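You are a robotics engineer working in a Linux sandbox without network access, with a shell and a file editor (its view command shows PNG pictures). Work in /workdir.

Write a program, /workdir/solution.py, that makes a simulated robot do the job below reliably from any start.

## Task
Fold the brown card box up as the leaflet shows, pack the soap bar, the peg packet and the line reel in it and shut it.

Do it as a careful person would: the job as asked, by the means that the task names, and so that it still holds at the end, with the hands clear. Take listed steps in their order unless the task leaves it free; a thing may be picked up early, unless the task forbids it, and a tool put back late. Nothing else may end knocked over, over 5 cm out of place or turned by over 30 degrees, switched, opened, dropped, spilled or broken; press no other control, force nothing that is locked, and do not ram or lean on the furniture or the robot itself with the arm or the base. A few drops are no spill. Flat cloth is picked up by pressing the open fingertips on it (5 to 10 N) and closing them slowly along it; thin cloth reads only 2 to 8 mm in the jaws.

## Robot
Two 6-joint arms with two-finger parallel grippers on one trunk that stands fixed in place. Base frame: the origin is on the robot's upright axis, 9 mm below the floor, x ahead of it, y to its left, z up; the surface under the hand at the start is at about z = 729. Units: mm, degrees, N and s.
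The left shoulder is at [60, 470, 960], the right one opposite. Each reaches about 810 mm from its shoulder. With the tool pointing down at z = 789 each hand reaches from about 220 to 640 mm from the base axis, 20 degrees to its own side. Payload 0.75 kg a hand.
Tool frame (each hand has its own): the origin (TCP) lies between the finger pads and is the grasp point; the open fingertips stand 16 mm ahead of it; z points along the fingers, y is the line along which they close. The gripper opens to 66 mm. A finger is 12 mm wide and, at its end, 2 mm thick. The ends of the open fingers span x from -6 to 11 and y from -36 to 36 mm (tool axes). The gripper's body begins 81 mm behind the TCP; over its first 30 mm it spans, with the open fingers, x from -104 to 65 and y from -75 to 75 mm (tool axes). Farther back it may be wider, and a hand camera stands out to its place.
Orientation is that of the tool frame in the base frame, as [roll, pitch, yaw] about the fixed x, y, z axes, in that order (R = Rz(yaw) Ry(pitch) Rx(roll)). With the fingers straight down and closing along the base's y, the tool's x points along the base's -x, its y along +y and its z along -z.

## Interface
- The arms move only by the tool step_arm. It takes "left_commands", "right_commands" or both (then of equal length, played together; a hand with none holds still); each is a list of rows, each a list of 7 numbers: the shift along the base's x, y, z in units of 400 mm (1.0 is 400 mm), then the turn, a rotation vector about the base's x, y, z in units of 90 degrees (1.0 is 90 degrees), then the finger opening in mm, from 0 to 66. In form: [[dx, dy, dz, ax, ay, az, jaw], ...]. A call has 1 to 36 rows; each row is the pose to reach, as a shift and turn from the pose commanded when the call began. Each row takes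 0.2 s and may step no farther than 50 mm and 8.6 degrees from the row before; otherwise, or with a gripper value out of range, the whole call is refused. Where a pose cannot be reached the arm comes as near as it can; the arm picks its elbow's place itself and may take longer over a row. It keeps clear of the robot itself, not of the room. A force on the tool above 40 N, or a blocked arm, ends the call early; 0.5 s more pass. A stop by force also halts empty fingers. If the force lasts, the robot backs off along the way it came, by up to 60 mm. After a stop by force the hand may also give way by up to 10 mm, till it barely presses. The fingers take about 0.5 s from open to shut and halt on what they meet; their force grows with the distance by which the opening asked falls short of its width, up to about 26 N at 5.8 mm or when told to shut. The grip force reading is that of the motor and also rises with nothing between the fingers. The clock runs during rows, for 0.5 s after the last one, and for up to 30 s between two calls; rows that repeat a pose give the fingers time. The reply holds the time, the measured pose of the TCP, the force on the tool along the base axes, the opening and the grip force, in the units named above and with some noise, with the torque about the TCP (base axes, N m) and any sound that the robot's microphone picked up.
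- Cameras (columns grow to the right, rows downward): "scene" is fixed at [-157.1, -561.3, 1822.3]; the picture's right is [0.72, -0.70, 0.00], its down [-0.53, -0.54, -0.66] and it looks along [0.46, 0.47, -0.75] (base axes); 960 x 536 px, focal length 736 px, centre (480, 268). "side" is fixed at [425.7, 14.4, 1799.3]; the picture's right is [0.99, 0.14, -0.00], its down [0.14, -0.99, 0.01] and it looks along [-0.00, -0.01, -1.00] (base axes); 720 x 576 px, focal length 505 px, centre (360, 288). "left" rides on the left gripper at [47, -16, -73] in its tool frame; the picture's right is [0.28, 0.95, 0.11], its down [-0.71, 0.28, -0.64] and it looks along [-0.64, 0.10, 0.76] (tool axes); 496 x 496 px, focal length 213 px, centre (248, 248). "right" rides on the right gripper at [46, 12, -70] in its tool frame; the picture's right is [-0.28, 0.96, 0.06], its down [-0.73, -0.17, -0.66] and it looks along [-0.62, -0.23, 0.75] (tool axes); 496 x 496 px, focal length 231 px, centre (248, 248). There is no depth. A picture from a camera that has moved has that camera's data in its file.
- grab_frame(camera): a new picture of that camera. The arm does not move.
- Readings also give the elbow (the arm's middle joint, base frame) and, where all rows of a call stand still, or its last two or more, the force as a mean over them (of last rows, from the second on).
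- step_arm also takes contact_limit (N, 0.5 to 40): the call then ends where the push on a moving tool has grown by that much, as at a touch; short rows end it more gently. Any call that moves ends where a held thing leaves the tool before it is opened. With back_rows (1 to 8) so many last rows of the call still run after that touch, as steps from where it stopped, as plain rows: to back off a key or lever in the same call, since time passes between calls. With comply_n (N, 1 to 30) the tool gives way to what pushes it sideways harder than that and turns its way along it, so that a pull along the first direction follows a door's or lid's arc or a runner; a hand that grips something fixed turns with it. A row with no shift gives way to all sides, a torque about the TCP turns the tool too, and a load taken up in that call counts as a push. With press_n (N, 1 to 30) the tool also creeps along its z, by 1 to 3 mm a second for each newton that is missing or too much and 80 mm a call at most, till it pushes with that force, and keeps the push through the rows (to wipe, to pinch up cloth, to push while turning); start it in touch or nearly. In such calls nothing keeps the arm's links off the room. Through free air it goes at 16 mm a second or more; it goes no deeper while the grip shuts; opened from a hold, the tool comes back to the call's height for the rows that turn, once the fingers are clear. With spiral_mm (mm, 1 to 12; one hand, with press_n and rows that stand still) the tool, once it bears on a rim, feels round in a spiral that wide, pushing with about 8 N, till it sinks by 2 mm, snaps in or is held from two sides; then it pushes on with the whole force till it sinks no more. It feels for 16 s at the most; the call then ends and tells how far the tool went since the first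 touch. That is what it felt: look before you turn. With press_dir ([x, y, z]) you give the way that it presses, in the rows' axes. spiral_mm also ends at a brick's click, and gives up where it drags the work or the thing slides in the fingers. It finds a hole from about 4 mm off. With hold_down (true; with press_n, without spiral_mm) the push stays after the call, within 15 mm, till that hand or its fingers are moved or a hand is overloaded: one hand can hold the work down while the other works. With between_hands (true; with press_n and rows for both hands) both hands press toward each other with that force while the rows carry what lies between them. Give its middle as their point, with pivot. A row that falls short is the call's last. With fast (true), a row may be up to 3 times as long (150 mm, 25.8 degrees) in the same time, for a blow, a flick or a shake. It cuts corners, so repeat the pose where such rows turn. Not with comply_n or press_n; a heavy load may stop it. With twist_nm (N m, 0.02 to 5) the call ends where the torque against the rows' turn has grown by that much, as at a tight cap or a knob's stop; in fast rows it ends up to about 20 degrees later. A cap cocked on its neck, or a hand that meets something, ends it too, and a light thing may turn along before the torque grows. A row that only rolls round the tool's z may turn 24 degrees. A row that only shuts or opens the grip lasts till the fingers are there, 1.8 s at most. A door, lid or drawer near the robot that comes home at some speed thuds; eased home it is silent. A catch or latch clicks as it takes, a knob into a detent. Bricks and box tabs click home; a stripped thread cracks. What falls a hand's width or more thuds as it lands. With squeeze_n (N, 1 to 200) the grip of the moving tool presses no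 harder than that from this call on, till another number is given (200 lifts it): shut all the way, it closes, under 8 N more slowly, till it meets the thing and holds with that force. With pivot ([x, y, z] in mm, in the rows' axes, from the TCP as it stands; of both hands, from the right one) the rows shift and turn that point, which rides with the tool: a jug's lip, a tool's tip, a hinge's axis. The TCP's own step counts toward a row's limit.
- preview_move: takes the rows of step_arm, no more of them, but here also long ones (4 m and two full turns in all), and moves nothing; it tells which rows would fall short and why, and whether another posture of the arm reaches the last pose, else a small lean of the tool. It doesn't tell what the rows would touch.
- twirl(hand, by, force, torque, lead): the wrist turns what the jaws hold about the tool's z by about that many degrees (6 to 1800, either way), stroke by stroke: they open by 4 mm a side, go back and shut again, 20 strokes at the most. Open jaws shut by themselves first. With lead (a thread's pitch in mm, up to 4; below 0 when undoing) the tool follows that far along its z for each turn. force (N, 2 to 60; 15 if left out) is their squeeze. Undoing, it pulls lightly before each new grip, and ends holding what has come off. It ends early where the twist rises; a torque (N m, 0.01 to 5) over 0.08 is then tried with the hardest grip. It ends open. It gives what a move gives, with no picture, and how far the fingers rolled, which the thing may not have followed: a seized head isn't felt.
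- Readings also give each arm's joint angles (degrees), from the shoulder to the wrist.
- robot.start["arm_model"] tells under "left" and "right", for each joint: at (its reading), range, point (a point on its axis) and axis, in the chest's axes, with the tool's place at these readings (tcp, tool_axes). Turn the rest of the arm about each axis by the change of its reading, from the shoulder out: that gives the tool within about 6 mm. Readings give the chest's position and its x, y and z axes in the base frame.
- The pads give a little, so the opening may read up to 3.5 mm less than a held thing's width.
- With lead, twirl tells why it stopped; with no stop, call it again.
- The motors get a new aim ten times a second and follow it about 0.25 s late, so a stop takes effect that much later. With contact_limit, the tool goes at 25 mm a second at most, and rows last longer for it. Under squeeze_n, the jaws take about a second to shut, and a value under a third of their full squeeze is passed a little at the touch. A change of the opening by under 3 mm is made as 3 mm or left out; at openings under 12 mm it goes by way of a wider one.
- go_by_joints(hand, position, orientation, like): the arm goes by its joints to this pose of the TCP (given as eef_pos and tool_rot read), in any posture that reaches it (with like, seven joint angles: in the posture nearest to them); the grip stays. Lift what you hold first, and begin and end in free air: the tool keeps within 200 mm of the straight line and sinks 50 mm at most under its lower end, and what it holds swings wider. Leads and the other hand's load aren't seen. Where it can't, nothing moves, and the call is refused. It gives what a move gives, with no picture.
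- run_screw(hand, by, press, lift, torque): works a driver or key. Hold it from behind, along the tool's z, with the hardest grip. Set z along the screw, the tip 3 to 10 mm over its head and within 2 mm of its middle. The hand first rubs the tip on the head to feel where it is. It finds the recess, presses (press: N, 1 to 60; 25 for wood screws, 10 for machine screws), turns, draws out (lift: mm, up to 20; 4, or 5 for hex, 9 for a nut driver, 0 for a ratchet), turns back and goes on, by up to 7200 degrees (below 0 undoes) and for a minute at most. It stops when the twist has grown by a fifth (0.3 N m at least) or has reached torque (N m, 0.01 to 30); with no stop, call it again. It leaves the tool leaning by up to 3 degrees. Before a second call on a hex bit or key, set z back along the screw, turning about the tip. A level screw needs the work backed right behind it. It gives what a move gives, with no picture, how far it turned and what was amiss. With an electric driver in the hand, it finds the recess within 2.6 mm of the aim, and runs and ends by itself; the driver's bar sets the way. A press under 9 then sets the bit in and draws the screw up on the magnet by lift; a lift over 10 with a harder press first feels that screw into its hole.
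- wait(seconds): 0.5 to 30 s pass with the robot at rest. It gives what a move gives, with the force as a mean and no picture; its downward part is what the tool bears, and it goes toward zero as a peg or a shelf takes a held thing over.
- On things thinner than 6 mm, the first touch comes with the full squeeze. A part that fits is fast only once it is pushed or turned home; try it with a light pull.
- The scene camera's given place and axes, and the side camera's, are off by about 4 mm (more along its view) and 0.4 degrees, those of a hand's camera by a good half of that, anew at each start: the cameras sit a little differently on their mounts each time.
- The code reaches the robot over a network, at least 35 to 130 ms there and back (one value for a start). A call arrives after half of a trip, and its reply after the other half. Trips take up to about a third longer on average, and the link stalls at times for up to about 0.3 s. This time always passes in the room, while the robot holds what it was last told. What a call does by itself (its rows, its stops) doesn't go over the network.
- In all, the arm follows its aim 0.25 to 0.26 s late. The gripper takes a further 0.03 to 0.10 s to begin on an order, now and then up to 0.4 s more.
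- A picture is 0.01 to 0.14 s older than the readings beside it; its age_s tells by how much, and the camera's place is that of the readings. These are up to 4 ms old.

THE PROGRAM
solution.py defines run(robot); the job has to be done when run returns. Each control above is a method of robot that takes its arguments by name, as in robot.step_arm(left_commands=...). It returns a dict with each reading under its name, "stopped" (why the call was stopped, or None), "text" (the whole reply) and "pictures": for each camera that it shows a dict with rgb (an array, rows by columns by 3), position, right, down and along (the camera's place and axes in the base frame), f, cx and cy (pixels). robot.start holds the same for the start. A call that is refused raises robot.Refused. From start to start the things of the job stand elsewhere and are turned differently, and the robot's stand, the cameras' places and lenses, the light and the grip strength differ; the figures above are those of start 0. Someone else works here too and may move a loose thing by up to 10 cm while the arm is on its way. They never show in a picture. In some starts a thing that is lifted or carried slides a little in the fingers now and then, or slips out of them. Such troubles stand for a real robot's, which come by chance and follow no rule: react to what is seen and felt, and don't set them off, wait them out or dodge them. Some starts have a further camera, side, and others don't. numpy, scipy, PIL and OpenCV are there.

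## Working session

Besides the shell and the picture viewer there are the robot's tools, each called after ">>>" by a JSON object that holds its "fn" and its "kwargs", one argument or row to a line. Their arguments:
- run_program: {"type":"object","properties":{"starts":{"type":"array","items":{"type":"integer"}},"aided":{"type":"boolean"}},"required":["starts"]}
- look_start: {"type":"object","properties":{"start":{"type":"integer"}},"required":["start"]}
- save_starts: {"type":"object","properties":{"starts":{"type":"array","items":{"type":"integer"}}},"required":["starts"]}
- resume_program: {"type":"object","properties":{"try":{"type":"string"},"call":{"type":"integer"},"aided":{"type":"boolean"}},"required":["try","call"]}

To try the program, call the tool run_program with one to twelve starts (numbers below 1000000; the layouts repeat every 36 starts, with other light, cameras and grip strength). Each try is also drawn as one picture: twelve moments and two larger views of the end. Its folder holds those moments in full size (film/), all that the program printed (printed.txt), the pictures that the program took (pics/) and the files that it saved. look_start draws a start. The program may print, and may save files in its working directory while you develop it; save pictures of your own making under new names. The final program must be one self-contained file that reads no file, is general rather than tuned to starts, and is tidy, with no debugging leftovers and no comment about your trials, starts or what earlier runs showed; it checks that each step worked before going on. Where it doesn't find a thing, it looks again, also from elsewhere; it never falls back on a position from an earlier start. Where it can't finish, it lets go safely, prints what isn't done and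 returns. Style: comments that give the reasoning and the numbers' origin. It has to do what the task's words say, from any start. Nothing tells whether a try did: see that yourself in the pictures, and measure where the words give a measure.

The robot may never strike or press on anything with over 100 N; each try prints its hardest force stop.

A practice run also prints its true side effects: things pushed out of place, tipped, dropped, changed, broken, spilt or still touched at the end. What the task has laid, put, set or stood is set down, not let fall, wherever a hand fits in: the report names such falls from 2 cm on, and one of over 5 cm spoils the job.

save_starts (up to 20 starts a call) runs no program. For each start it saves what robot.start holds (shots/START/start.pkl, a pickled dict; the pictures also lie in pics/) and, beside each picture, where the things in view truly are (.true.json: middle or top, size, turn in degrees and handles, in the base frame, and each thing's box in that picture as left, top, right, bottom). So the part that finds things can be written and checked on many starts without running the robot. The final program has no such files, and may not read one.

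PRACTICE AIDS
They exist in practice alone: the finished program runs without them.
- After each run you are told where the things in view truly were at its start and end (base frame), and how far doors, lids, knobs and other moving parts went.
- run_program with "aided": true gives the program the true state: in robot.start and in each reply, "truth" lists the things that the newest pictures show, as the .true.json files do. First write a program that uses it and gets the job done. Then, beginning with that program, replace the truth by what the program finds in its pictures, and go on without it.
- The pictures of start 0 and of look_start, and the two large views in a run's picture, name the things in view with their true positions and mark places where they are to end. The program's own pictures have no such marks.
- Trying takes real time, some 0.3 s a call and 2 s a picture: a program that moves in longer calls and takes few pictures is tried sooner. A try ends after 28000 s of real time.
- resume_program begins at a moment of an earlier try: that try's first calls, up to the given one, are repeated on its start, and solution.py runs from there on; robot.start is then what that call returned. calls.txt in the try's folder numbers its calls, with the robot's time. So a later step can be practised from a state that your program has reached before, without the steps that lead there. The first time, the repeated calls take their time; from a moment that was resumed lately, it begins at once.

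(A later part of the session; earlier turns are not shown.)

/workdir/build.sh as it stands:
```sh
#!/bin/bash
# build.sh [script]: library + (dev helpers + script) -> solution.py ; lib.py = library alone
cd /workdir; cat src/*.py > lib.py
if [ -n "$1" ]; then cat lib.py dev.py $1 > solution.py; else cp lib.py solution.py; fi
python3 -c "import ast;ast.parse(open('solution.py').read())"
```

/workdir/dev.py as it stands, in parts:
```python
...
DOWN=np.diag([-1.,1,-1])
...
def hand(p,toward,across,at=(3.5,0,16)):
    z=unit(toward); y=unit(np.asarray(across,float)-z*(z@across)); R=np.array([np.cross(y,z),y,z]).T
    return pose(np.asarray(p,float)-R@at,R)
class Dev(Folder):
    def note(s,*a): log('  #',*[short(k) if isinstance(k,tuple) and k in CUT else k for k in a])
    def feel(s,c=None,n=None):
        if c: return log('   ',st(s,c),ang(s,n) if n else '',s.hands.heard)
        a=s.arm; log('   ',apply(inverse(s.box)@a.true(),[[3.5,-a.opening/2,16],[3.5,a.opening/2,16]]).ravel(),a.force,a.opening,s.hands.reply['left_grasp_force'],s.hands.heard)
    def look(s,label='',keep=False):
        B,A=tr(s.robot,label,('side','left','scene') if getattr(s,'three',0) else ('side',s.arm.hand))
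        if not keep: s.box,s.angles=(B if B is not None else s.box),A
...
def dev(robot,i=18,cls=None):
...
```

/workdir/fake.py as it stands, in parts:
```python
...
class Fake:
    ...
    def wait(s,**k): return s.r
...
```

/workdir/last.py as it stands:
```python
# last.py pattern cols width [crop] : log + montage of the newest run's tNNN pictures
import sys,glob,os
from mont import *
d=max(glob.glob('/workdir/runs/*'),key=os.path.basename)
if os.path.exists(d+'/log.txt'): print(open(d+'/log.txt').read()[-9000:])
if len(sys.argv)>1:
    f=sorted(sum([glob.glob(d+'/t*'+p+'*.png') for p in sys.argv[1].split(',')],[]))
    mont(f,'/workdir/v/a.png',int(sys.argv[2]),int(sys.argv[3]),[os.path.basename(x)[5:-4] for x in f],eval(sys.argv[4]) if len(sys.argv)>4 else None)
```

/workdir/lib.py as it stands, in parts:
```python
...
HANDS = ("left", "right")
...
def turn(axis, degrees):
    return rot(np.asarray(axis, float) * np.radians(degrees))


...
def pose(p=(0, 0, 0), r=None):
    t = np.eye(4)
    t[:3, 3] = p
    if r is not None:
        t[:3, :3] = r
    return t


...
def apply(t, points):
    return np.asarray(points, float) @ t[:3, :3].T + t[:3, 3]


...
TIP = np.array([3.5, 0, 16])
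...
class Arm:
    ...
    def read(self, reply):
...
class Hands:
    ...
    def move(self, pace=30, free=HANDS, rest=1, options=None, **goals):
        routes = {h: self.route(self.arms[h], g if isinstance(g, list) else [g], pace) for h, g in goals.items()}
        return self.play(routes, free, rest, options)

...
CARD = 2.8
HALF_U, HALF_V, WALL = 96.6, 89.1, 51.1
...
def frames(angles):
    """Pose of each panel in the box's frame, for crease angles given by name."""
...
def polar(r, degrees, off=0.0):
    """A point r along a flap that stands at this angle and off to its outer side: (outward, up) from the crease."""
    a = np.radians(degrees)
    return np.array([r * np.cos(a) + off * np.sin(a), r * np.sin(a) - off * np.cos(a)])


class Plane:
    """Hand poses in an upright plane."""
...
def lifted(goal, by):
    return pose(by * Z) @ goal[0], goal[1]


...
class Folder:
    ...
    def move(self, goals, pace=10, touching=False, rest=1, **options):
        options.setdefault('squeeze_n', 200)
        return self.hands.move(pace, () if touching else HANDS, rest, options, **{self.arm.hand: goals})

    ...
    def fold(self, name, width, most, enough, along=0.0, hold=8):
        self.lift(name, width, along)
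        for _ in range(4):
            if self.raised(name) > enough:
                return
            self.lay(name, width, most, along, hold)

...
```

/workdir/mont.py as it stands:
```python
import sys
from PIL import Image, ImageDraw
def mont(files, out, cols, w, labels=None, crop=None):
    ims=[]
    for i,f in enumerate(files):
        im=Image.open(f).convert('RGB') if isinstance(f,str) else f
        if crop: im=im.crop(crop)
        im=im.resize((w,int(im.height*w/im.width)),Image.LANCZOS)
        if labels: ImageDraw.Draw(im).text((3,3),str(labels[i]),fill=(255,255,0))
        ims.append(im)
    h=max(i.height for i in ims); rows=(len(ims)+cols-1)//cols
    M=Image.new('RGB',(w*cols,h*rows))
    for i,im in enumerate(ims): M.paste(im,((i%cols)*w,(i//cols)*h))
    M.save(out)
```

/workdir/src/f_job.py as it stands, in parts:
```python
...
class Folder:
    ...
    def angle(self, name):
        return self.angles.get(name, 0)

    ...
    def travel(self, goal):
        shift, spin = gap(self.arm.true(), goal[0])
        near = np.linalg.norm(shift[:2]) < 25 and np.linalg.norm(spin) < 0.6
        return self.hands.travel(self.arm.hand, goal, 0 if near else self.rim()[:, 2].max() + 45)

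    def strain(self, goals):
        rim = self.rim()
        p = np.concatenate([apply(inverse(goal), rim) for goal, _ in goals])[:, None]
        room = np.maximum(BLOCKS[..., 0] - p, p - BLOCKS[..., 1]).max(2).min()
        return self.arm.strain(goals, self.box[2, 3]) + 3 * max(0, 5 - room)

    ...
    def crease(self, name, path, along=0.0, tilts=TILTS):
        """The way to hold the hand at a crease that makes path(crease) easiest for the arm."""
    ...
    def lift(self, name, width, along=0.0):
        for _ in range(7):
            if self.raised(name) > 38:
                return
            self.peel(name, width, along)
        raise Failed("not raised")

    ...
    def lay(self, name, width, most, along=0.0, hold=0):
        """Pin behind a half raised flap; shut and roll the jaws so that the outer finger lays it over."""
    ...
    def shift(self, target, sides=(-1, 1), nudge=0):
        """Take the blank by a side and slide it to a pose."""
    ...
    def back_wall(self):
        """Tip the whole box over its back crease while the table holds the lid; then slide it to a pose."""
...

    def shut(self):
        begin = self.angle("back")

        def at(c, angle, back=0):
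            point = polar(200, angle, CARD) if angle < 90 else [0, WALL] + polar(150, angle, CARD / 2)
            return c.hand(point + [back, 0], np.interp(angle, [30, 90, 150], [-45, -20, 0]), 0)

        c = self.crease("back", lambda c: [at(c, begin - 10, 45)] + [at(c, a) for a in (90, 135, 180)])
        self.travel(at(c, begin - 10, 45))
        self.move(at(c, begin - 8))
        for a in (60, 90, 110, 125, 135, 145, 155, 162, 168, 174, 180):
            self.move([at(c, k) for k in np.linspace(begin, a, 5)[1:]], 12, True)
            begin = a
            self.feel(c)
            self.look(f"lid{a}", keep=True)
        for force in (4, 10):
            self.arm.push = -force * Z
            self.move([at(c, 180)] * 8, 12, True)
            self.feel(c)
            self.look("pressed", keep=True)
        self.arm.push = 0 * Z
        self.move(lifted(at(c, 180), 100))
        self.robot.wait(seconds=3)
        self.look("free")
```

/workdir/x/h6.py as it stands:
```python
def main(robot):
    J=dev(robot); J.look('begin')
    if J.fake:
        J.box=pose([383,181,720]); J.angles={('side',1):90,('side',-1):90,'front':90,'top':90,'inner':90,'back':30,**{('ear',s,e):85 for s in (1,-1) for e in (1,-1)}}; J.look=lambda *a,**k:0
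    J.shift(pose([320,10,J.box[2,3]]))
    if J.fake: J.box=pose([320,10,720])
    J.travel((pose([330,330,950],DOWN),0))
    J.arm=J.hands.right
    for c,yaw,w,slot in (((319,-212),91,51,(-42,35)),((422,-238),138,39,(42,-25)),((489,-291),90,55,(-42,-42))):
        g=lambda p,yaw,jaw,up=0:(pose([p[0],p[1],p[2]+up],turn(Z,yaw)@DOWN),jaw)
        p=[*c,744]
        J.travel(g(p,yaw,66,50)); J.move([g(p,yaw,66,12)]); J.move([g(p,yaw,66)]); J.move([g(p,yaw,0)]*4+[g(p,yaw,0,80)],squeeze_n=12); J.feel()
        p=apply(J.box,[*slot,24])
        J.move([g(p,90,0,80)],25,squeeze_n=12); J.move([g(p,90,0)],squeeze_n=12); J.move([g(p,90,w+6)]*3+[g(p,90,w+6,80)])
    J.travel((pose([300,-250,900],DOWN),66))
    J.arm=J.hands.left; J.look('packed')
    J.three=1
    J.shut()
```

>>> {"fn": "resume_program", "kwargs": {
  "try": "082_start18",
  "call": 683,
  "aided": true
}}

```text
start 18: the program ran to its end; ended at 1379 s after 91 calls; force stops 0; side effects: gift tray was pushed out of place; gift box lid is still touched; picture: runs/084_start18/film.png
truly, at the start (base frame, mm): brown card box middle [392.0, 46.0, 720.0], turned -4.0 degrees; soap bar middle [319.0, -212.0, 734.0], turned 91.0 degrees; brown card box inside top [392.0, 48.0, 721.0], turned -4.0 degrees; peg packet middle [422.0, -238.0, 734.0], turned -42.0 degrees; line reel middle [489.0, -291.0, 734.0], turned 123.0 degrees; small white tray middle [406.0, -248.0, 725.0], turned -103.0 degrees; brown card box inner wall middle [381.0, -126.0, 720.0], turned to -0.0 degrees (shut 90.0, open 0.0); brown card box left side middle [270.0, 54.0, 720.0], turned to 0.0 degrees (shut 90.0, open 0.0); brown card box wall top middle [382.0, -97.0, 720.0], turned to -0.0 degrees (shut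 90.0, open 0.0); brown card box back wall middle [399.0, 161.0, 720.0], turned to -0.0 degrees (shut 90.0, open 0.0); brown card box left back ear middle [278.0, 168.0, 720.0], turned to 0.0 degrees (shut 90.0, open 0.0); brown card box front wall middle [384.0, -69.0, 720.0], turned to -0.0 degrees (shut 90.0, open 0.0); brown card box left front ear middle [263.0, -61.0, 720.0], turned to -0.0 degrees (shut 90.0, open 0.0); brown card box right side middle [514.0, 38.0, 720.0], turned to 0.0 degrees (shut 90.0, open 0.0); brown card box right front ear middle [506.0, -77.0, 720.0], turned to -0.0 degrees (shut 90.0, open 0.0); brown card box right back ear middle [521.0, 152.0, 720.0], turned to 0.0 degrees (shut 90.0, open 0.0)
truly, at the end (base frame, mm): brown card box middle [296.0, -135.0, 720.0], turned -11.0 degrees; soap bar middle [265.0, -87.0, 733.0], turned 79.0 degrees; brown card box inside top [296.0, -133.0, 721.0], turned -11.0 degrees; peg packet middle [425.0, -296.0, 734.0], turned -27.0 degrees; line reel middle [245.0, -164.0, 733.0], turned 111.0 degrees; brown card box lid middle [311.0, -55.0, 851.0], turned to 28.2 degrees (shut 90.0, open 0.0); brown card box lid flap middle [304.0, -95.0, 925.0], turned to 94.4 degrees (shut 90.0, open 0.0); brown card box right lid wing middle [399.0, -93.0, 849.0], turned to 86.5 degrees (shut 90.0, open 0.0); brown card box left lid wing middle [215.0, -57.0, 849.0], turned to 82.1 degrees (shut 90.0, open 0.0); brown card box wall top middle [279.0, -219.0, 771.0], turned to 94.8 degrees (shut 90.0, open 0.0); brown card box back wall middle [314.0, -41.0, 745.0], turned to 76.0 degrees (shut 90.0, open 0.0); brown card box front wall middle [279.0, -222.0, 745.0], turned to 89.5 degrees (shut 90.0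, open 0.0); brown card box inner wall middle [280.0, -215.0, 745.0], turned to 84.3 degrees (shut 90.0, open 0.0); brown card box right back ear middle [379.0, -63.0, 745.0], turned to 88.7 degrees (shut 90.0, open 0.0); brown card box left back ear middle [246.0, -37.0, 745.0], turned to 88.9 degrees (shut 90.0, open 0.0); brown card box right side middle [391.0, -153.0, 745.0], turned to 89.8 degrees (shut 90.0, open 0.0)
truly, parts that move: brown card box inner wall turns from 90 (shut) to 0 (open) degrees: -0 at the start, -0 to 84.3 on the way, 84.3 at the end; brown card box left side turns from 90 (shut) to 0 (open) degrees: 0 at the start, 0 to 90.5 on the way, 90.3 at the end; brown card box wall top turns from 90 (shut) to 0 (open) degrees: -0 at the start, -0 to 94.9 on the way, 94.8 at the end; brown card box back wall turns from 90 (shut) to 0 (open) degrees: -0 at the start, -0 to 90.5 on the way, 76 at the end; brown card box left back ear turns from 90 (shut) to 0 (open) degrees: 0 at the start, 0 to 90 on the way, 88.9 at the end; brown card box front wall turns from 90 (shut) to 0 (open) degrees: -0 at the start, -0 to 89.5 on the way, 89.5 at the end; brown card box left front ear turns from 90 (shut) to 0 (open) degrees: -0 at the start, -0 to -0 on the way, -0 at the end; brown card box right side turns from 90 (shut) to 0 (open) degrees: 0 at the start, 0 to 89.8 on the way, 89.8 at the end
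```

```bash
cd /workdir; python3 last.py scene 5 320 "(300,60,700,400)" | cut -c1-250 | sed -e 's/front=.*inner=[0-9.?]*//; s/e[-+][-+]=[0-9.?]* *//g'; cat $(ls -d runs/* | tail -1)/printed.txt
```

```text
resumed 1241_58_26_158 [1240.9   57.7   26.5  157.8]
683 begin [381.6 180.9 719.6] yaw 4.3 tilt 0  back=34.1 lid=-0.9 s-=90.5 w-=86.1 s+=89.7 
  # crease s- 57.4 (0, -1)
  # crease s+ 3.0 (-10, -1)
688 shifted [315.6  13.4 719.6] yaw -0.3 tilt 0  back=33.9 lid=-1.0 s-=90.5 w-=86.1? s+=89.7 w+=86.5 
    [  29.2 -230.4   87.1  -22.1 -231.4   87. ] [-2.4 -1.4 -7. ] 51.3 25.8 
    [ 117.3 -246.1   88.1  105.1 -259.9   88.1] [-1.4 -0.4 -5.8] 18.4 25.5 
    [ 200.3 -305.9   87.   146.9 -306.    87.2] [-2.1  0.1 -6.2] 53.4 25.5 
713 packed [315.6  13.4 719.7] yaw -0.4 tilt 0  back=33.9 lid=-1.0 flap=94.5 s-=90.5 w-=86.1 s+=89.7? w+=86.5 
  # crease back 2.7 (-10, 1)
    in 103.2,163.9 out 103.2,163.9 (57.8) F [-1.5  0.7 -5.5] o 0.0 g 25.4  
718 lid60 [315.5  13.3 719.8] yaw -0.3 tilt 0  back=59.5 lid=2.3 flap=94.5 s-=90.5? w-=86.1 s+=89.7? w+=86.5 
    in 5.4,192.3 out 5.4,192.3 (88.4) F [-6.3  8.3 -1.1] o 0.0 g 25.3  
722 lid90 [315.5  13.2 719.7] yaw -0.2 tilt 0  back=84.8 lid=6.3 flap=94.5 s-=90.5? w-=86.1 s+=89.7 w+=86.5 
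    in -45.3,182.3 out -45.3,182.3 (104.0) F [-5.1  8.7 -0.8] o 0.0 g 25.5  
726 lid110 [313.9  -5.5 719.6] yaw -4.0 tilt 0  back=90.5 lid=11.7 flap=94.5 s-=90.4 w-=86.1 s+=89.7 w+=86.5 
    in -80.0,162.7 out -80.0,162.7 (116.2) F [-5.3 11.6 -0.6] o 0.0 g 25.4  
730 lid125 [313.3 -29.6 719.6] yaw -7.8 tilt 0  back=90.5 lid=18.6 flap=94.5 s-=90.4 w-=86.1 s+=89.8 w+=86.5 
    in -100.8,146.4 out -100.8,146.4 (124.6) F [-5.7 12.6 -0.4] o 0.0 g 25.8  
734 lid135 [311.5 -48.6 719.6] yaw -10.5 tilt 0  back=90.5 lid=22.2 flap=94.5 s-=90.4 w-=86.1 s+=89.8 w+=86.5 
    in -117.7,126.7 out -117.7,126.7 (132.9) F [-6.1 14.   0.6] o 0.0 g 25.6  
738 lid145 [311.6 -48.7 719.6] yaw -10.4 tilt 0  back=90.5 lid=36.1 flap=94.5 s-=90.4 w-=86.1 s+=89.8 w+=86.5 
    in -130.3,104.1 out -130.3,104.1 (141.4) F [-6.  15.2  3.6] o 0.0 g 25.4  
742 lid155 [306.7 -71.8 719.6] yaw -11.9 tilt 0  back=90.5 lid=39.8 flap=94.5 s-=90.4 w-=86.0 s+=89.8 w+=86.5 
    in -137.8,92.4 out -137.8,92.4 (146.2) F [-5.1 16.6  7.6] o 0.0 g 25.9  
746 lid162 [303.8 -87.9 719.6] yaw -12.0 tilt 0  back=90.5 lid=40.0 flap=94.5 s-=90.4 w-=85.6 s+=89.8 w+=86.5 
    in -142.3,75.8 out -142.3,75.8 (151.9) F [-4.3 13.8  7.2] o 0.0 g 26.1  
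750 lid168 [ 300.9 -107.7  719.7] yaw -11.8 tilt 0  back=90.5 lid=40.2 flap=94.5 s-=90.4 w-=84.6 s+=89.8 w+=86.5 
    in -145.1,60.1 out -145.1,60.1 (157.5) F [-4.5 11.4  6.1] o 0.0 g 25.5  
754 lid174 [ 297.7 -123.5  719.6] yaw -11.0 tilt 0  back=90.5? lid=40.3 flap=94.5 s-=90.4 w-=83.5 s+=89.8 w+=86.5 
    in -148.5,50.2 out -148.5,50.2 (161.3) F [ 0.6  1.1 10. ] o 0.0 g 25.5  
758 lid180 [ 296.1 -133.1  719.6] yaw -11.3 tilt 0  back=90.5 lid=40.3 flap=94.4 s-=90.4 w-=82.5 s+=89.8 w+=86.5 
    in -149.9,51.5 out -149.9,51.5 (161.0) F [ 1.7 -2.   1.5] o 0.0 g 26.0  
762 pressed [ 296.  -134.4  719.6] yaw -11.1 tilt 0  back=90.5 lid=39.8 flap=94.4 s-=90.3 w-=82.1 s+=89.8 w+=86.5 
    in -149.5,50.9 out -149.5,50.9 (161.2) F [0.7 0.1 4.3] o 0.0 g 25.6  
766 pressed [ 296.  -134.5  719.6] yaw -11.1 tilt 0  back=90.5 lid=39.9 flap=94.4 s-=90.3 w-=82.1 s+=89.8 w+=86.5 
771 free [ 295.8 -134.5  719.7] yaw -11.0 tilt 0  back=76.0 lid=28.2 flap=94.4 s-=90.3 w-=82.1 s+=89.8 w+=86.5 
```

```bash
cd /workdir; python3 last.py "scene_packed,scene_lid145,left_lid145,scene_lid168,side_packed,side_lid145" 3 520 >/dev/null
```

```text
(no output)
```

View /workdir/v/a.png

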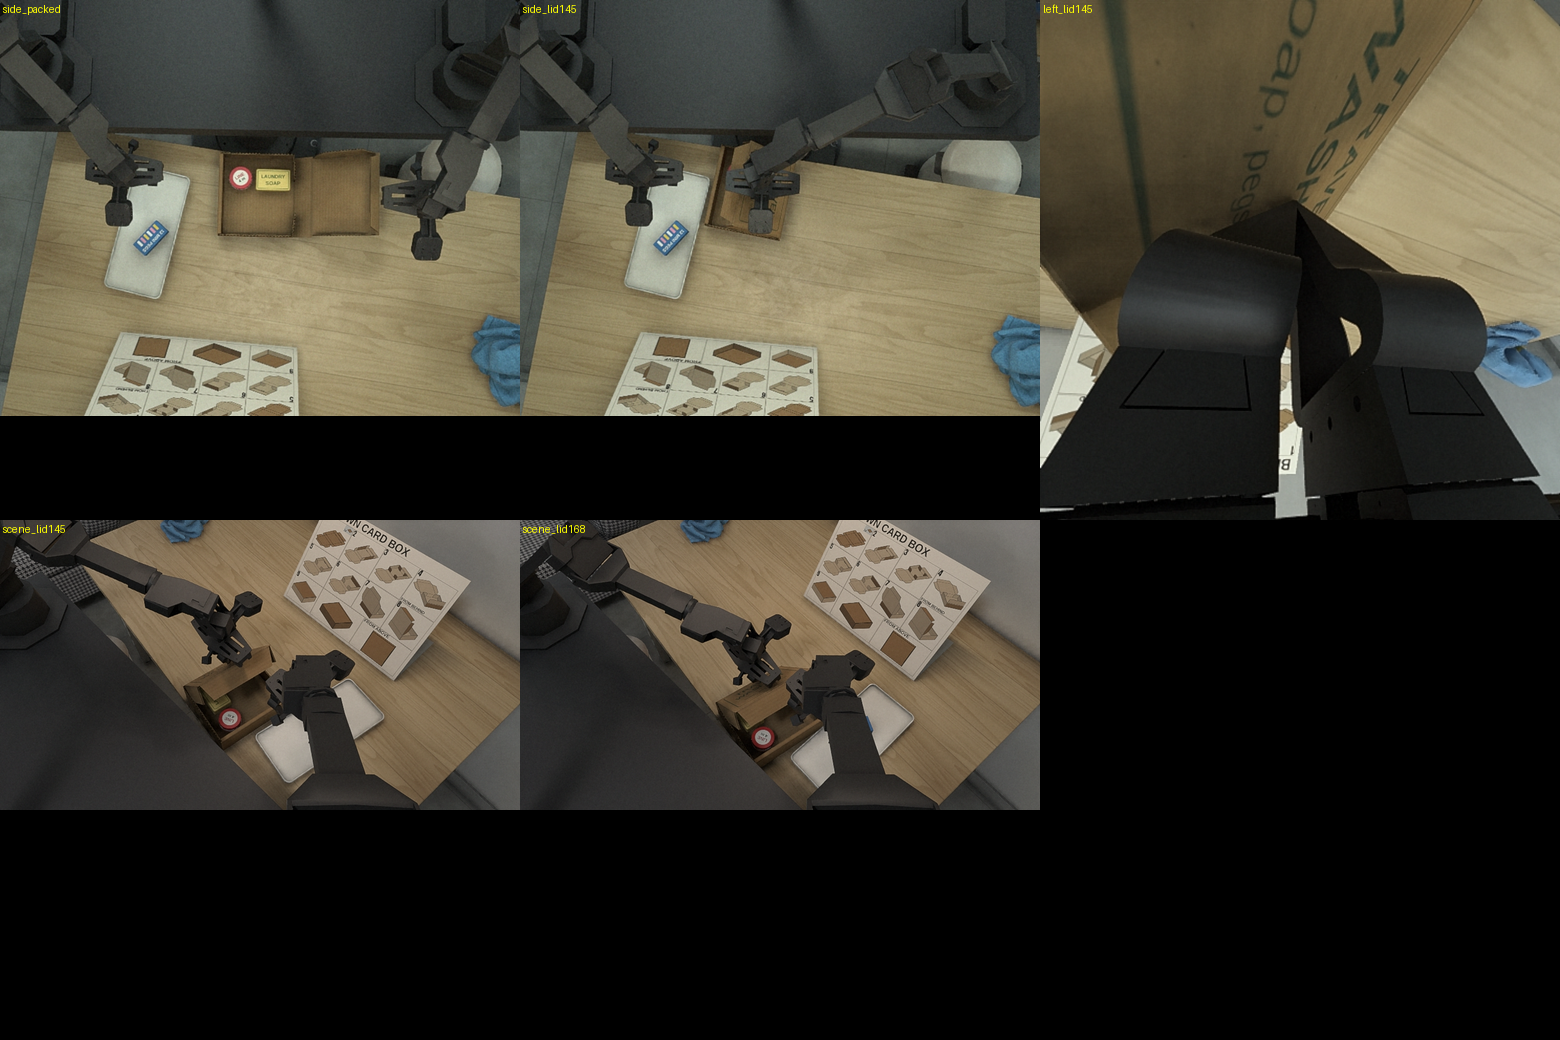

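```bash
cd /workdir; python3 - <<'E'
s=open('src/f_job.py').read()
a=s.index("        def at(c, angle, back=0):"); b=s.index('        c = self.crease("back", lambda')
s=s[:a]+'''        def at(c, angle, back=0):
            corner = polar(221, angle, CARD / 2) if angle < 90 else [0, WALL] + polar(170, angle, CARD / 2)
            lean = np.interp(angle, [30, 85, 125, 165], [-45, 15, 15, 0])
            return c.hand(corner - polar(np.interp(angle, [80, 125], [18, 36]), max(angle, 113 + lean)) + [back, 0], lean, 0)

'''+s[b:]
s=s.replace("for a in (60, 90, 110, 125, 135, 145, 155, 162, 168, 174, 180):","for a in (90, 110, 125, 140, 155, 165, 172, 180):")
open('src/f_job.py','w').write(s)
s=open('x/h6.py').read()
s=s.replace("J.shift(pose([320,10,J.box[2,3]]))","""if not J.fake and J.angle('back')<5:
        J.lay(('wing',-1),42.9,163,15,8); J.lay(('wing',1),42.9,163,15,8); J.lay('flap',42.4,176,0,8); J.back_wall()
    J.shift(pose([320,10,J.box[2,3]]))""")
open('x/h6.py','w').write(s)
E
./build.sh x/h6.py; python3 fake.py 18; cat /tmp/fk/log.txt | cut -c1-120 | grep crease;  tail -1 /tmp/fk/log.txt
```

```text
18 ok 38 114
  # crease s- 55.4 (0, 1)
  # crease s+ 2.5 (-10, -1)
  # crease back 1.8 (0, 1)
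    in -128.1,37.5 out -128.1,37.5 (163.7) F [ 1.1 -0.5  0. ] o 0.0 g 0.1  
```

>>> {"fn": "resume_program", "kwargs": {
  "try": "081_start18",
  "call": 675,
  "aided": true
}}

```text
start 18: the program ran to its end; ended at 1451 s after 126 calls; force stops 0; side effects: gift box lid is still touched; picture: runs/085_start18/film.png
truly, at the start (base frame, mm): brown card box middle [392.0, 46.0, 720.0], turned -4.0 degrees; soap bar middle [319.0, -212.0, 734.0], turned 91.0 degrees; brown card box inside top [392.0, 48.0, 721.0], turned -4.0 degrees; peg packet middle [422.0, -238.0, 734.0], turned -42.0 degrees; line reel middle [489.0, -291.0, 734.0], turned 123.0 degrees; small white tray middle [406.0, -248.0, 725.0], turned -103.0 degrees; brown card box inner wall middle [381.0, -126.0, 720.0], turned to -0.0 degrees (shut 90.0, open 0.0); brown card box left side middle [270.0, 54.0, 720.0], turned to 0.0 degrees (shut 90.0, open 0.0); brown card box wall top middle [382.0, -97.0, 720.0], turned to -0.0 degrees (shut 90.0, open 0.0); brown card box back wall middle [399.0, 161.0, 720.0], turned to -0.0 degrees (shut 90.0, open 0.0); brown card box left back ear middle [278.0, 168.0, 720.0], turned to 0.0 degrees (shut 90.0, open 0.0); brown card box front wall middle [384.0, -69.0, 720.0], turned to -0.0 degrees (shut 90.0, open 0.0); brown card box left front ear middle [263.0, -61.0, 720.0], turned to -0.0 degrees (shut 90.0, open 0.0); brown card box right side middle [514.0, 38.0, 720.0], turned to 0.0 degrees (shut 90.0, open 0.0); brown card box right front ear middle [506.0, -77.0, 720.0], turned to -0.0 degrees (shut 90.0, open 0.0); brown card box right back ear middle [521.0, 152.0, 720.0], turned to 0.0 degrees (shut 90.0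, open 0.0)
truly, at the end (base frame, mm): brown card box middle [309.0, -122.0, 720.0], turned -5.0 degrees; soap bar middle [271.0, -77.0, 733.0], turned 84.0 degrees; brown card box inside top [309.0, -120.0, 721.0], turned -5.0 degrees; peg packet middle [421.0, -279.0, 734.0], turned -34.0 degrees; line reel middle [262.0, -158.0, 733.0], turned 117.0 degrees; brown card box lid middle [316.0, -41.0, 851.0], turned to 27.5 degrees (shut 90.0, open 0.0); brown card box lid flap middle [312.0, -80.0, 923.0], turned to 103.2 degrees (shut 90.0, open 0.0); brown card box right lid wing middle [404.0, -70.0, 850.0], turned to 95.2 degrees (shut 90.0, open 0.0); brown card box left lid wing middle [220.0, -53.0, 850.0], turned to 82.9 degrees (shut 90.0, open 0.0); brown card box wall top middle [301.0, -208.0, 771.0], turned to 94.8 degrees (shut 90.0, open 0.0); brown card box back wall middle [317.0, -27.0, 745.0], turned to 76.4 degrees (shut 90.0, open 0.0); brown card box right back ear middle [384.0, -42.0, 745.0], turned to 88.8 degrees (shut 90.0, open 0.0); brown card box front wall middle [300.0, -211.0, 745.0], turned to 89.5 degrees (shut 90.0, open 0.0); brown card box inner wall middle [301.0, -204.0, 745.0], turned to 84.3 degrees (shut 90.0, open 0.0); brown card box left back ear middle [249.0, -30.0, 745.0], turned to 88.9 degrees (shut 90.0, open 0.0); brown card box right side middle [405.0, -131.0, 745.0], turned to 89.8 degrees (shut 90.0, open 0.0)
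truly, parts that move: brown card box inner wall turns from 90 (shut) to 0 (open) degrees: -0 at the start, -0 to 84.3 on the way, 84.3 at the end; brown card box left side turns from 90 (shut) to 0 (open) degrees: 0 at the start, 0 to 91.4 on the way, 90.3 at the end; brown card box wall top turns from 90 (shut) to 0 (open) degrees: -0 at the start, -0 to 94.9 on the way, 94.8 at the end; brown card box back wall turns from 90 (shut) to 0 (open) degrees: -0 at the start, -0.1 to 90.5 on the way, 76.4 at the end; brown card box left back ear turns from 90 (shut) to 0 (open) degrees: 0 at the start, 0 to 90 on the way, 88.9 at the end; brown card box front wall turns from 90 (shut) to 0 (open) degrees: -0 at the start, -0 to 89.5 on the way, 89.5 at the end; brown card box left front ear turns from 90 (shut) to 0 (open) degrees: -0 at the start, -0 to -0 on the way, -0 at the end; brown card box right side turns from 90 (shut) to 0 (open) degrees: 0 at the start, 0 to 91.5 on the way, 89.8 at the end
```

```bash
cd /workdir; python3 last.py | cut -c1-250 | sed -e 's/front=.*inner=[0-9.?]*//; s/e[-+][-+]=[0-9.?]* *//g'; cat $(ls -d runs/* | tail -1)/printed.txt
```

```text
resumed 1212_73_96_148 [1212.3   72.9   96.3  148.3]
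675 begin [383.7 180.1 719.9] yaw 4.2 tilt 0 flap=94.5 s-=91.4 w-=86.2 s+=91.5 w+=86.5 
  # crease w- 2.4 (-10, -1)
  # [ 50. 163.  30.  20.]
    in -56.1,3.1 out -38.5,12.8 (161.7) F [-9.   1.7  8.4] o 20.1 g 0.0 92.5 
688 laid [397.  174.9 719.9] yaw -1.8 tilt 0 inner=84.3 flap=94.5 s-=91.4 w-=83.6 s+=91.5 w+=86.4 
  # crease w+ 5.2 (25, 1)
  # [ 50. 163.  30.  20.]
    in -45.5,3.2 out -28.5,13.2 (155.1) F [ 9.4  1.6 14.4] o 19.7 g 0.1 159.4 
701 laid [393.1 175.3 719.9] yaw -1.5 tilt 0 inner=84.3? flap=94.5 s-=91.4 w-=83.6 s+=91.5 w+=95.3 
  # crease flap 0.4 (0, 1)
  # [ 50. 176.  30.   6.]
    in -45.6,2.6 out -38.0,7.0 (169.5) F [-8.9  9.2 24.1] o 8.8 g 4.3 172.0 
714 laid [394.1 172.2 719.9] yaw -1.5 tilt 0 inner=84.3? flap=103.4 s-=91.3 w-=83.6 s+=91.4 w+=95.3 
  # (-1, 1, -35) 0 [ 0.   0.6 -0.8]
719 tipped [398.4 265.7 810.7] yaw -1.2 tilt 89  back=87.0 lid=2.0 flap=103.3 s-=90.4 w-=83.6 s+=89.7 w+=95.3? 
723 back [395.1 176.7 719.6] yaw -1.4 tilt 0  back=34.6 lid=-1.0 flap=103.3? s-=90.3 w-=83.6 s+=89.7 w+=95.3 
  # crease s- 57.3 (0, 1)
  # crease s+ 2.5 (-10, -1)
727 shifted [322.5  10.1 719.6] yaw -0.2 tilt 0  back=34.5 lid=-1.1 flap=103.3? s-=90.3 w-=83.6? s+=89.8 w+=95.3 
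    [  21.9 -227.2   86.3  -29.4 -228.1   86.1] [-1.8 -1.9 -8. ] 51.3 26.0 
    [ 110.2 -243.9   88.7   98.8 -256.5   88.6] [-1.1 -0.4 -4.5] 17.0 25.3 
    [ 194.1 -303.7   87.4  140.4 -303.8   87.2] [-1.1 -0.1 -6.2] 53.7 25.5 
752 packed [322.3   9.9 719.7] yaw -0.2 tilt 0  back=34.5 lid=-1.1 flap=103.3 s-=90.3 w-=83.6 s+=89.8? w+=95.3 
  # crease back 2.2 (0, 1)
    in 17.0,208.3 out 17.0,208.3 (85.3) F [-6.  10.4  3.7] o 0.0 g 25.7  
757 lid90 [322.    4.7 719.7] yaw -0.8 tilt 0  back=80.1 lid=8.4 flap=103.3 s-=90.3? w-=83.6 s+=89.8? w+=95.3 
    in -36.5,189.7 out -36.5,189.7 (100.9) F [-6.9 14.6 -0.5] o 0.0 g 25.9  
761 lid110 [322.1   4.4 719.6] yaw -0.8 tilt 0  back=90.5 lid=16.8 flap=103.3 s-=90.3 w-=83.6 s+=89.8 w+=95.3 
    in -72.7,163.7 out -72.7,163.7 (113.9) F [-7.9 16.  -1.6] o 0.0 g 25.9  
765 lid125 [322.    4.5 719.6] yaw -0.9 tilt 0  back=90.5 lid=32.6 flap=103.3 s-=90.3 w-=83.6 s+=89.8 w+=95.3 
    in -100.9,141.2 out -100.9,141.2 (125.6) F [ 1.8 -1.3  5.6] o 0.0 g 25.8  
769 lid140 [322.3 -16.1 719.7] yaw -3.1 tilt 0  back=90.5 lid=40.1 flap=103.3 s-=90.3 w-=83.4 s+=89.8 w+=95.3 
    in -119.3,113.1 out -119.3,113.1 (136.5) F [ 1.  -0.3  6.2] o 0.0 g 25.4  
773 lid155 [318.5 -58.5 719.7] yaw -8.8 tilt 0  back=90.5 lid=40.1 flap=103.3 s-=90.3 w-=83.0 s+=89.8 w+=95.2 
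    in -128.0,90.9 out -128.0,90.9 (144.6) F [  9.9 -15.8  -0.5] o 0.0 g 25.4  
777 lid165 [313.8 -85.8 719.6] yaw -9.2 tilt 0  back=90.5 lid=39.9 flap=103.2 s-=90.3 w-=82.9 s+=89.8 w+=95.2 
    in -131.0,73.3 out -131.0,73.3 (150.8) F [-8.  15.7  3.7] o 0.0 g 25.6  
781 lid172 [ 310.8 -104.9  719.6] yaw -7.2 tilt 0  back=90.5? lid=38.1 flap=103.2 s-=90.3 w-=82.9 s+=89.8 w+=95.2 
    in -130.9,54.0 out -130.9,54.0 (157.6) F [-4.1 11.5  5.5] o 0.0 g 26.1  
785 lid180 [ 309.1 -119.7  719.6] yaw -5.7 tilt 0  back=90.5 lid=38.5 flap=103.2 s-=90.3 w-=82.9 s+=89.8 w+=95.2 
    in -129.3,50.2 out -129.3,50.2 (158.8) F [-3.5 10.4  7.3] o 0.0 g 25.8  
789 pressed [ 309.  -120.6  719.6] yaw -5.6 tilt 0  back=90.5 lid=39.4 flap=103.2 s-=90.3 w-=82.9 s+=89.8 w+=95.2 
    in -129.6,50.1 out -129.6,50.1 (158.9) F [-0.8  5.5 11.9] o 0.0 g 25.6  
793 pressed [ 309.  -121.1  719.6] yaw -5.5 tilt 0  back=90.5 lid=39.4 flap=103.2 s-=90.3 w-=82.9 s+=89.8 w+=95.2 
798 free [ 308.6 -121.9  719.7] yaw -5.2 tilt 0  back=76.4 lid=27.5 flap=103.2 s-=90.3 w-=82.9 s+=89.8 w+=95.2 
```

```bash
cd /workdir; python3 - <<'E'
s=open('x/h6.py').read()
s=s.replace("J.lay(('wing',-1),42.9,163,15,8); J.lay(('wing',1),42.9,163,15,8); J.lay('flap',42.4,176,0,8); J.back_wall()","J.fold(('wing',-1),42.9,163,91,15); J.back_wall()")
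s=s.replace("J.move([g(p,yaw,0)]*4+[g(p,yaw,0,80)],squeeze_n=12)","J.move([g(p,yaw,w+5)]); J.move([g(p,yaw,0)]*4,squeeze_n=12); J.move([g(p,yaw,0,80)],squeeze_n=12)")
open('x/h6.py','w').write(s)
E
./build.sh x/h6.py
```

```text
(no output)
```

>>> {"fn": "resume_program", "kwargs": {
  "try": "085_start18",
  "call": 714,
  "aided": true
}}

```text
start 18: the program ran to its end; ended at 1484 s after 105 calls; force stops 0; side effects: none; picture: runs/086_start18/film.png
truly, at the start (base frame, mm): brown card box middle [392.0, 46.0, 720.0], turned -4.0 degrees; soap bar middle [319.0, -212.0, 734.0], turned 91.0 degrees; brown card box inside top [392.0, 48.0, 721.0], turned -4.0 degrees; peg packet middle [422.0, -238.0, 734.0], turned -42.0 degrees; line reel middle [489.0, -291.0, 734.0], turned 123.0 degrees; small white tray middle [406.0, -248.0, 725.0], turned -103.0 degrees; brown card box inner wall middle [381.0, -126.0, 720.0], turned to -0.0 degrees (shut 90.0, open 0.0); brown card box left side middle [270.0, 54.0, 720.0], turned to 0.0 degrees (shut 90.0, open 0.0); brown card box wall top middle [382.0, -97.0, 720.0], turned to -0.0 degrees (shut 90.0, open 0.0); brown card box back wall middle [399.0, 161.0, 720.0], turned to -0.0 degrees (shut 90.0, open 0.0); brown card box left back ear middle [278.0, 168.0, 720.0], turned to 0.0 degrees (shut 90.0, open 0.0); brown card box front wall middle [384.0, -69.0, 720.0], turned to -0.0 degrees (shut 90.0, open 0.0); brown card box left front ear middle [263.0, -61.0, 720.0], turned to -0.0 degrees (shut 90.0, open 0.0); brown card box right side middle [514.0, 38.0, 720.0], turned to 0.0 degrees (shut 90.0, open 0.0); brown card box right front ear middle [506.0, -77.0, 720.0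], turned to -0.0 degrees (shut 90.0, open 0.0); brown card box right back ear middle [521.0, 152.0, 720.0], turned to 0.0 degrees (shut 90.0, open 0.0)
truly, at the end (base frame, mm): brown card box middle [321.0, 7.0, 720.0], turned 0.0 degrees; soap bar middle [279.0, 44.0, 733.0], turned 90.0 degrees; brown card box inside top [321.0, 9.0, 721.0], turned 0.0 degrees; peg packet middle [363.0, -15.0, 733.0], turned -90.0 degrees; line reel middle [278.0, -33.0, 733.0], turned 119.0 degrees; brown card box lid flap middle [321.0, 64.0, 912.0], turned to 100.0 degrees (shut 90.0, open 0.0); brown card box wall top middle [320.0, -79.0, 771.0], turned to 94.8 degrees (shut 90.0, open 0.0); brown card box inner wall middle [320.0, -75.0, 745.0], turned to 84.3 degrees (shut 90.0, open 0.0); brown card box lid middle [321.0, 106.0, 840.0], turned to 55.3 degrees (shut 90.0, open 0.0); brown card box front wall middle [320.0, -82.0, 745.0], turned to 89.5 degrees (shut 90.0, open 0.0); brown card box right lid wing middle [411.0, 86.0, 838.0], turned to 95.2 degrees (shut 90.0, open 0.0); brown card box left lid wing middle [232.0, 87.0, 838.0], turned to 96.9 degrees (shut 90.0, open 0.0); brown card box right side middle [417.0, 7.0, 745.0], turned to 89.8 degrees (shut 90.0, open 0.0); brown card box left side middle [224.0, 8.0, 745.0], turned to 90.4 degrees (shut 90.0, open 0.0); brown card box right back ear middle [389.0, 94.0, 745.0], turned to 87.0 degrees (shut 90.0, open 0.0); brown card box left back ear middle [253.0, 95.0, 745.0], turned to 87.5 degrees (shut 90.0, open 0.0)
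truly, parts that move: brown card box inner wall turns from 90 (shut) to 0 (open) degrees: -0 at the start, -0 to 84.3 on the way, 84.3 at the end; brown card box left side turns from 90 (shut) to 0 (open) degrees: 0 at the start, 0 to 91.4 on the way, 90.4 at the end; brown card box wall top turns from 90 (shut) to 0 (open) degrees: -0 at the start, -0 to 94.9 on the way, 94.8 at the end; brown card box back wall turns from 90 (shut) to 0 (open) degrees: -0 at the start, -0.1 to 90.5 on the way, 50.5 at the end; brown card box left back ear turns from 90 (shut) to 0 (open) degrees: 0 at the start, 0 to 90 on the way, 87.5 at the end; brown card box front wall turns from 90 (shut) to 0 (open) degrees: -0 at the start, -0 to 89.5 on the way, 89.5 at the end; brown card box left front ear turns from 90 (shut) to 0 (open) degrees: -0 at the start, -0 to -0 on the way, -0 at the end; brown card box right side turns from 90 (shut) to 0 (open) degrees: 0 at the start, 0 to 91.5 on the way, 89.8 at the end
```

```bash
cd /workdir; python3 last.py | cut -c1-250 | sed -e 's/front=.*inner=[0-9.?]*//; s/e[-+][-+]=[0-9.?]* *//g'; cat $(ls -d runs/* | tail -1)/printed.txt
```

```text
resumed 1293_81_98_152 [1292.8   81.2   97.8  152.1]
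714 begin [394.1 172.2 719.9] yaw -1.5 tilt 0 flap=103.4 s-=91.3 w-=83.6 s+=91.4 w+=95.3 
  # crease w- 0.4 (0, -1)
  # [ 50. 163.  30.  20.]
    in -47.2,2.4 out -30.7,11.9 (158.9) F [-9.5 -0.4 23.7] o 19.0 g 0.0 162.1 
725 laid [395.3 172.2 719.9] yaw -1.4 tilt 0 inner=84.3 flap=103.4 s-=91.3 w-=97.0 s+=91.4 w+=95.3 
  # (-1, 1, -35) 0 [ 0.   0.6 -0.8]
731 tipped [397.1 265.6 811.6] yaw -1.5 tilt 89  back=86.2 lid=3.0 flap=103.3 s-=90.4 w-=97.0 s+=89.7 w+=95.3? 
735 back [393.7 174.4 719.6] yaw -1.3 tilt 0  back=34.1 lid=-1.2 flap=103.3? s-=90.4 w-=97.0 s+=89.7 w+=95.3 
  # crease s- 57.0 (0, 1)
  # crease s+ 2.5 (-10, -1)
739 shifted [320.5  10.5 719.6] yaw -0.2 tilt 0  back=34.0 lid=-1.4 flap=103.3? s-=90.4 w-=97.0? s+=89.7 w+=95.2 
    [  24.3 -227.7   84.8  -27.  -228.7   84.7] [ 0.1 -0.9 -7.2] 51.3 25.7 
    [ 115.6 -233.6   88.9   90.  -262.2   88.8] [-1.2 -0.9 -6.2] 38.4 25.5 
    [ 196.2 -304.3   88.1  142.8 -304.4   88.2] [-1.3 -0.6 -6.3] 53.4 26.2 
770 packed [320.5  10.7 719.7] yaw -0.2 tilt 0  back=34.0 lid=-1.4 flap=103.3 s-=90.4 w-=97.0 s+=89.7? w+=95.2 
  # crease back 1.7 (0, 1)
    in 14.6,205.9 out 14.6,205.9 (85.9) F [-6.9 10.4  2.1] o 0.0 g 26.1  
775 lid90 [320.6   7.2 719.8] yaw -0.4 tilt 0  back=82.3 lid=7.9 flap=103.3 s-=90.4? w-=96.9 s+=89.7? w+=95.2 
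    in -37.6,187.8 out -37.6,187.8 (101.3) F [-7.1 13.2  0.1] o 0.0 g 26.4  
779 lid110 [320.5   7.5 719.7] yaw -0.3 tilt 0  back=90.5 lid=18.3 flap=103.3 s-=90.4 w-=96.9 s+=89.8 w+=95.2 
    in -72.9,163.0 out -72.9,163.0 (114.1) F [-7.3 16.8 -0.7] o 0.0 g 26.1  
783 lid125 [320.5   7.4 719.6] yaw -0.3 tilt 0  back=90.5 lid=33.3 flap=103.3 s-=90.4 w-=96.9 s+=89.8 w+=95.2 
    in -100.6,138.7 out -100.6,138.7 (126.0) F [-0.5  3.   4.1] o 0.0 g 26.0  
787 lid140 [320.6   7.4 719.6] yaw -0.4 tilt 0  back=90.5 lid=48.3 flap=103.3 s-=90.4 w-=96.9 s+=89.8 w+=95.2 
    in -120.9,110.1 out -120.9,110.1 (137.7) F [ 0.8 -1.5  4. ] o 0.0 g 26.0  
791 lid155 [320.6   7.3 719.7] yaw -0.4 tilt 0  back=90.5 lid=63.5 flap=103.3 s-=90.4 w-=96.9 s+=89.8 w+=95.2 
    in -128.8,86.9 out -128.8,86.9 (146.0) F [  8.9 -17.2  -1.1] o 0.0 g 25.9  
795 lid165 [320.6   7.3 719.6] yaw -0.3 tilt 0  back=90.5 lid=74.0 flap=103.2 s-=90.4 w-=96.9 s+=89.8 w+=95.2? 
    in -131.4,71.3 out -131.4,71.3 (151.5) F [-7.1 12.9  2.8] o 0.0 g 25.9  
799 lid172 [320.6   7.3 719.6] yaw -0.3 tilt 0  back=90.5 lid=80.9 flap=103.1 s-=90.4 w-=96.9 s+=89.8 w+=95.2? 
    in -134.0,51.8 out -134.0,51.8 (158.9) F [ 0.5 -0.5  3. ] o 0.0 g 25.4  
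803 lid180 [320.6   7.3 719.6] yaw -0.3 tilt 0  back=90.5 lid=89.5 flap=102.6 s-=90.4 w-=96.9 s+=89.8 w+=95.2? 
    in -132.5,46.2 out -132.5,46.2 (160.8) F [0.5 0.6 3.3] o 0.0 g 25.9  
807 pressed [320.6   7.3 719.6] yaw -0.3 tilt 0  back=90.4 lid=92.1 flap=100.2 s-=90.4 w-=96.9 s+=89.8 w+=95.2? 
    in -132.0,46.2 out -132.0,46.2 (160.7) F [-2.7  5.8 10.5] o 0.0 g 25.9  
811 pressed [320.6   7.3 719.6] yaw -0.3 tilt 0  back=90.0 lid=92.6 flap=99.9 s-=90.4 w-=96.9 s+=89.8 w+=95.2? 
816 free [320.5   7.3 719.7] yaw -0.3 tilt 0  back=50.5 lid=55.3 flap=100.0 s-=90.4 w-=96.9 s+=89.8 w+=95.2 
```

```bash
cd /workdir
python3 - <<'E'
s=open('src/f_job.py').read()
a=s.index("    def shut(self):")
s=s[:a]+'''    def raise_lid(self):
        begin = self.angle("back")

        def at(c, angle, back=0):
            corner = polar(221, angle, CARD / 2) if angle < 90 else [0, WALL] + polar(170, angle, CARD / 2)
            lean = np.interp(angle, [30, 85], [-45, 15])
            return c.hand(corner - polar(np.interp(angle, [80, 125], [18, 36]), max(angle, 113 + lean)) + [back, 0], lean, 0)

        c = self.crease("back", lambda c: [at(c, begin - 10, 45)] + [at(c, a) for a in (90, 125)])
        self.travel(at(c, begin - 10, 45))
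        self.move([at(c, a) for a in np.linspace(begin - 8, 127, 16)], 15, True)
        self.robot.wait(seconds=6)
        self.look("over", keep=True)
        self.move([at(c, a) for a in np.linspace(120, 55, 7)] + [lifted(at(c, 55, 30), 50)], 20)
        self.look("raised")

    def shut(self, wing=99):
        """Squeeze the wings in between two fingertips and carry the lid down until they are inside the sides."""
        back, lid = self.angle("back"), self.angle("lid")
        keys = np.array([[back, lid, 132], [90, max(lid, 22), 128], [90, 45, 118], [90, 68, 116]])
        course = [[np.interp(i, [0, 8, 13, 18], k) for k in keys.T] for i in range(19)]

        def at(s, r, state, out=0):
            t = self.box @ frames({"back": state[0], "lid": state[1], ("wing", s): wing})["wing", s]
            return pose(apply(t, [s * (92.1 + 26), 140.2 + state[2], -CARD / 2 - 1.5]) + s * out * self.box[:3, 0] - r @ TIP, r), 0

        ways = {}
        for hand, s in (("left", -1), ("right", 1)):
            self.arm = self.hands.arms[hand]
            turns = [Plane(X, s * self.box[:3, 0], flip, tilt).hand([0, 0], lean, 0)[0][:3, :3] for flip in (1, -1) for tilt in (0, -15, 15, -30, 30) for lean in (-40, -52)]
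            cost = lambda r: self.strain([at(s, r, course[0], 35)]) + self.arm.strain([at(s, r, k) for k in course[::6]], self.box[2, 3])
            ways[hand] = s, min(turns, key=cost)
            self.note(hand, cost(ways[hand][1]), ways[hand][1][:, 2])
            self.travel(at(*ways[hand], course[0], 35))
        both = lambda states, out=0, pace=12: self.hands.move(pace, (), **{h: [at(*ways[h], k, out) for k in states] for h in HANDS})
        both(course[:1], 0, 5)
        self.look("squeezed", keep=True)
        for k in (course[1:5], course[5:9], course[9:12], course[12:15], course[15:]):
            both(k)
            self.look("carried", keep=True)
        self.robot.wait(seconds=6)
        both(course[-1:], 40)
        self.travel((pose([300, -250, 900], np.diag([-1.0, 1, -1])), 66))
        self.arm = self.hands.left
        self.look("free")

    def press_lid(self):
        at = lambda c, angle: c.hand([0, WALL] + polar(145, 90 + angle, CARD / 2), 0, 0)
        begin = self.angle("back") + self.angle("lid") - 90
        c = self.crease("back", lambda c: [at(c, begin - 5), at(c, 90)])
        self.travel(at(c, begin - 5))
        self.move([at(c, a) for a in np.linspace(begin, 90, 6)], 6, True)
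        self.robot.wait(seconds=10)
        self.feel(c)
        self.look("pressed", keep=True)
        self.move(lifted(at(c, 90), 100))
        self.look("free")
        self.robot.wait(seconds=20)
        self.look("free")
'''
open('src/f_job.py','w').write(s)
E
cat > x/h7.py <<'E'
def main(robot):
    J=dev(robot); J.look('begin')
    if J.fake:
        J.box=pose([335,170,720],turn(Z,-90)); J.angles={('side',1):90,('side',-1):90,'front':90,'top':90,'inner':90,'back':45,'lid':15,'flap':103,('wing',1):55,('wing',-1):55,**{('ear',s,e):85 for s in (1,-1) for e in (1,-1)}}; J.look=lambda *a,**k:0
        J.shut(); J.angles.update(back=90,lid=68); J.press_lid(); return
    if J.angle('back')<5:
        J.lift(('wing',-1),42.9,15); J.lift(('wing',1),42.9,15); J.fold('flap',42.4,176,99); J.back_wall()
        J.shift(pose([320,10,J.box[2,3]]))
        J.travel((pose([330,330,950],DOWN),0))
        J.arm=J.hands.right
        for c,yaw,w,slot in (((319,-212),91,51,(-42,37)),((422,-238),138,39,(42,-15)),((489,-291),90,55,(-42,-37))):
            g=lambda p,yaw,jaw,up=0:(pose([p[0],p[1],p[2]+up],turn(Z,yaw)@DOWN),jaw)
            p=[*c,744]
            J.travel(g(p,yaw,66,50)); J.move([g(p,yaw,66,12)]); J.move([g(p,yaw,66)]); J.move([g(p,yaw,w+5)]); J.move([g(p,yaw,0)]*4,squeeze_n=12); J.move([g(p,yaw,0,80)],squeeze_n=12); J.feel()
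            p=apply(J.box,[*slot,24])
            J.move([g(p,90,0,80)],25,squeeze_n=12); J.move([g(p,90,0)],squeeze_n=12); J.move([g(p,90,w+6)]*3+[g(p,90,w+6,80)])
        J.travel((pose([300,-250,900],DOWN),66))
        J.arm=J.hands.left; J.look('packed')
    J.three=1
    if J.angle('lid')<5: J.raise_lid()
    if J.box[0,0]>.5: J.shift(pose([335,170,J.box[2,3]],turn(Z,-90)))
    J.shut(); J.press_lid()
E
./build.sh x/h7.py; python3 fake.py 18; cat /tmp/fk/log.txt | cut -c1-120 | tail -5
```

```text
18 ok 13 37
0 begin [391.9  46.  720. ] yaw -3.8 tilt 0 
  # left 0 [ 0.  -0.6 -0.8]
  # right 4.6509514513642 [-0.   0.8 -0.6]
  # crease back 0.4 (0, 1)
    in -145.0,52.5 out -145.0,52.5 (160.1) F [ 1.1 -0.5  0. ] o 0.0 g 0.1  
```

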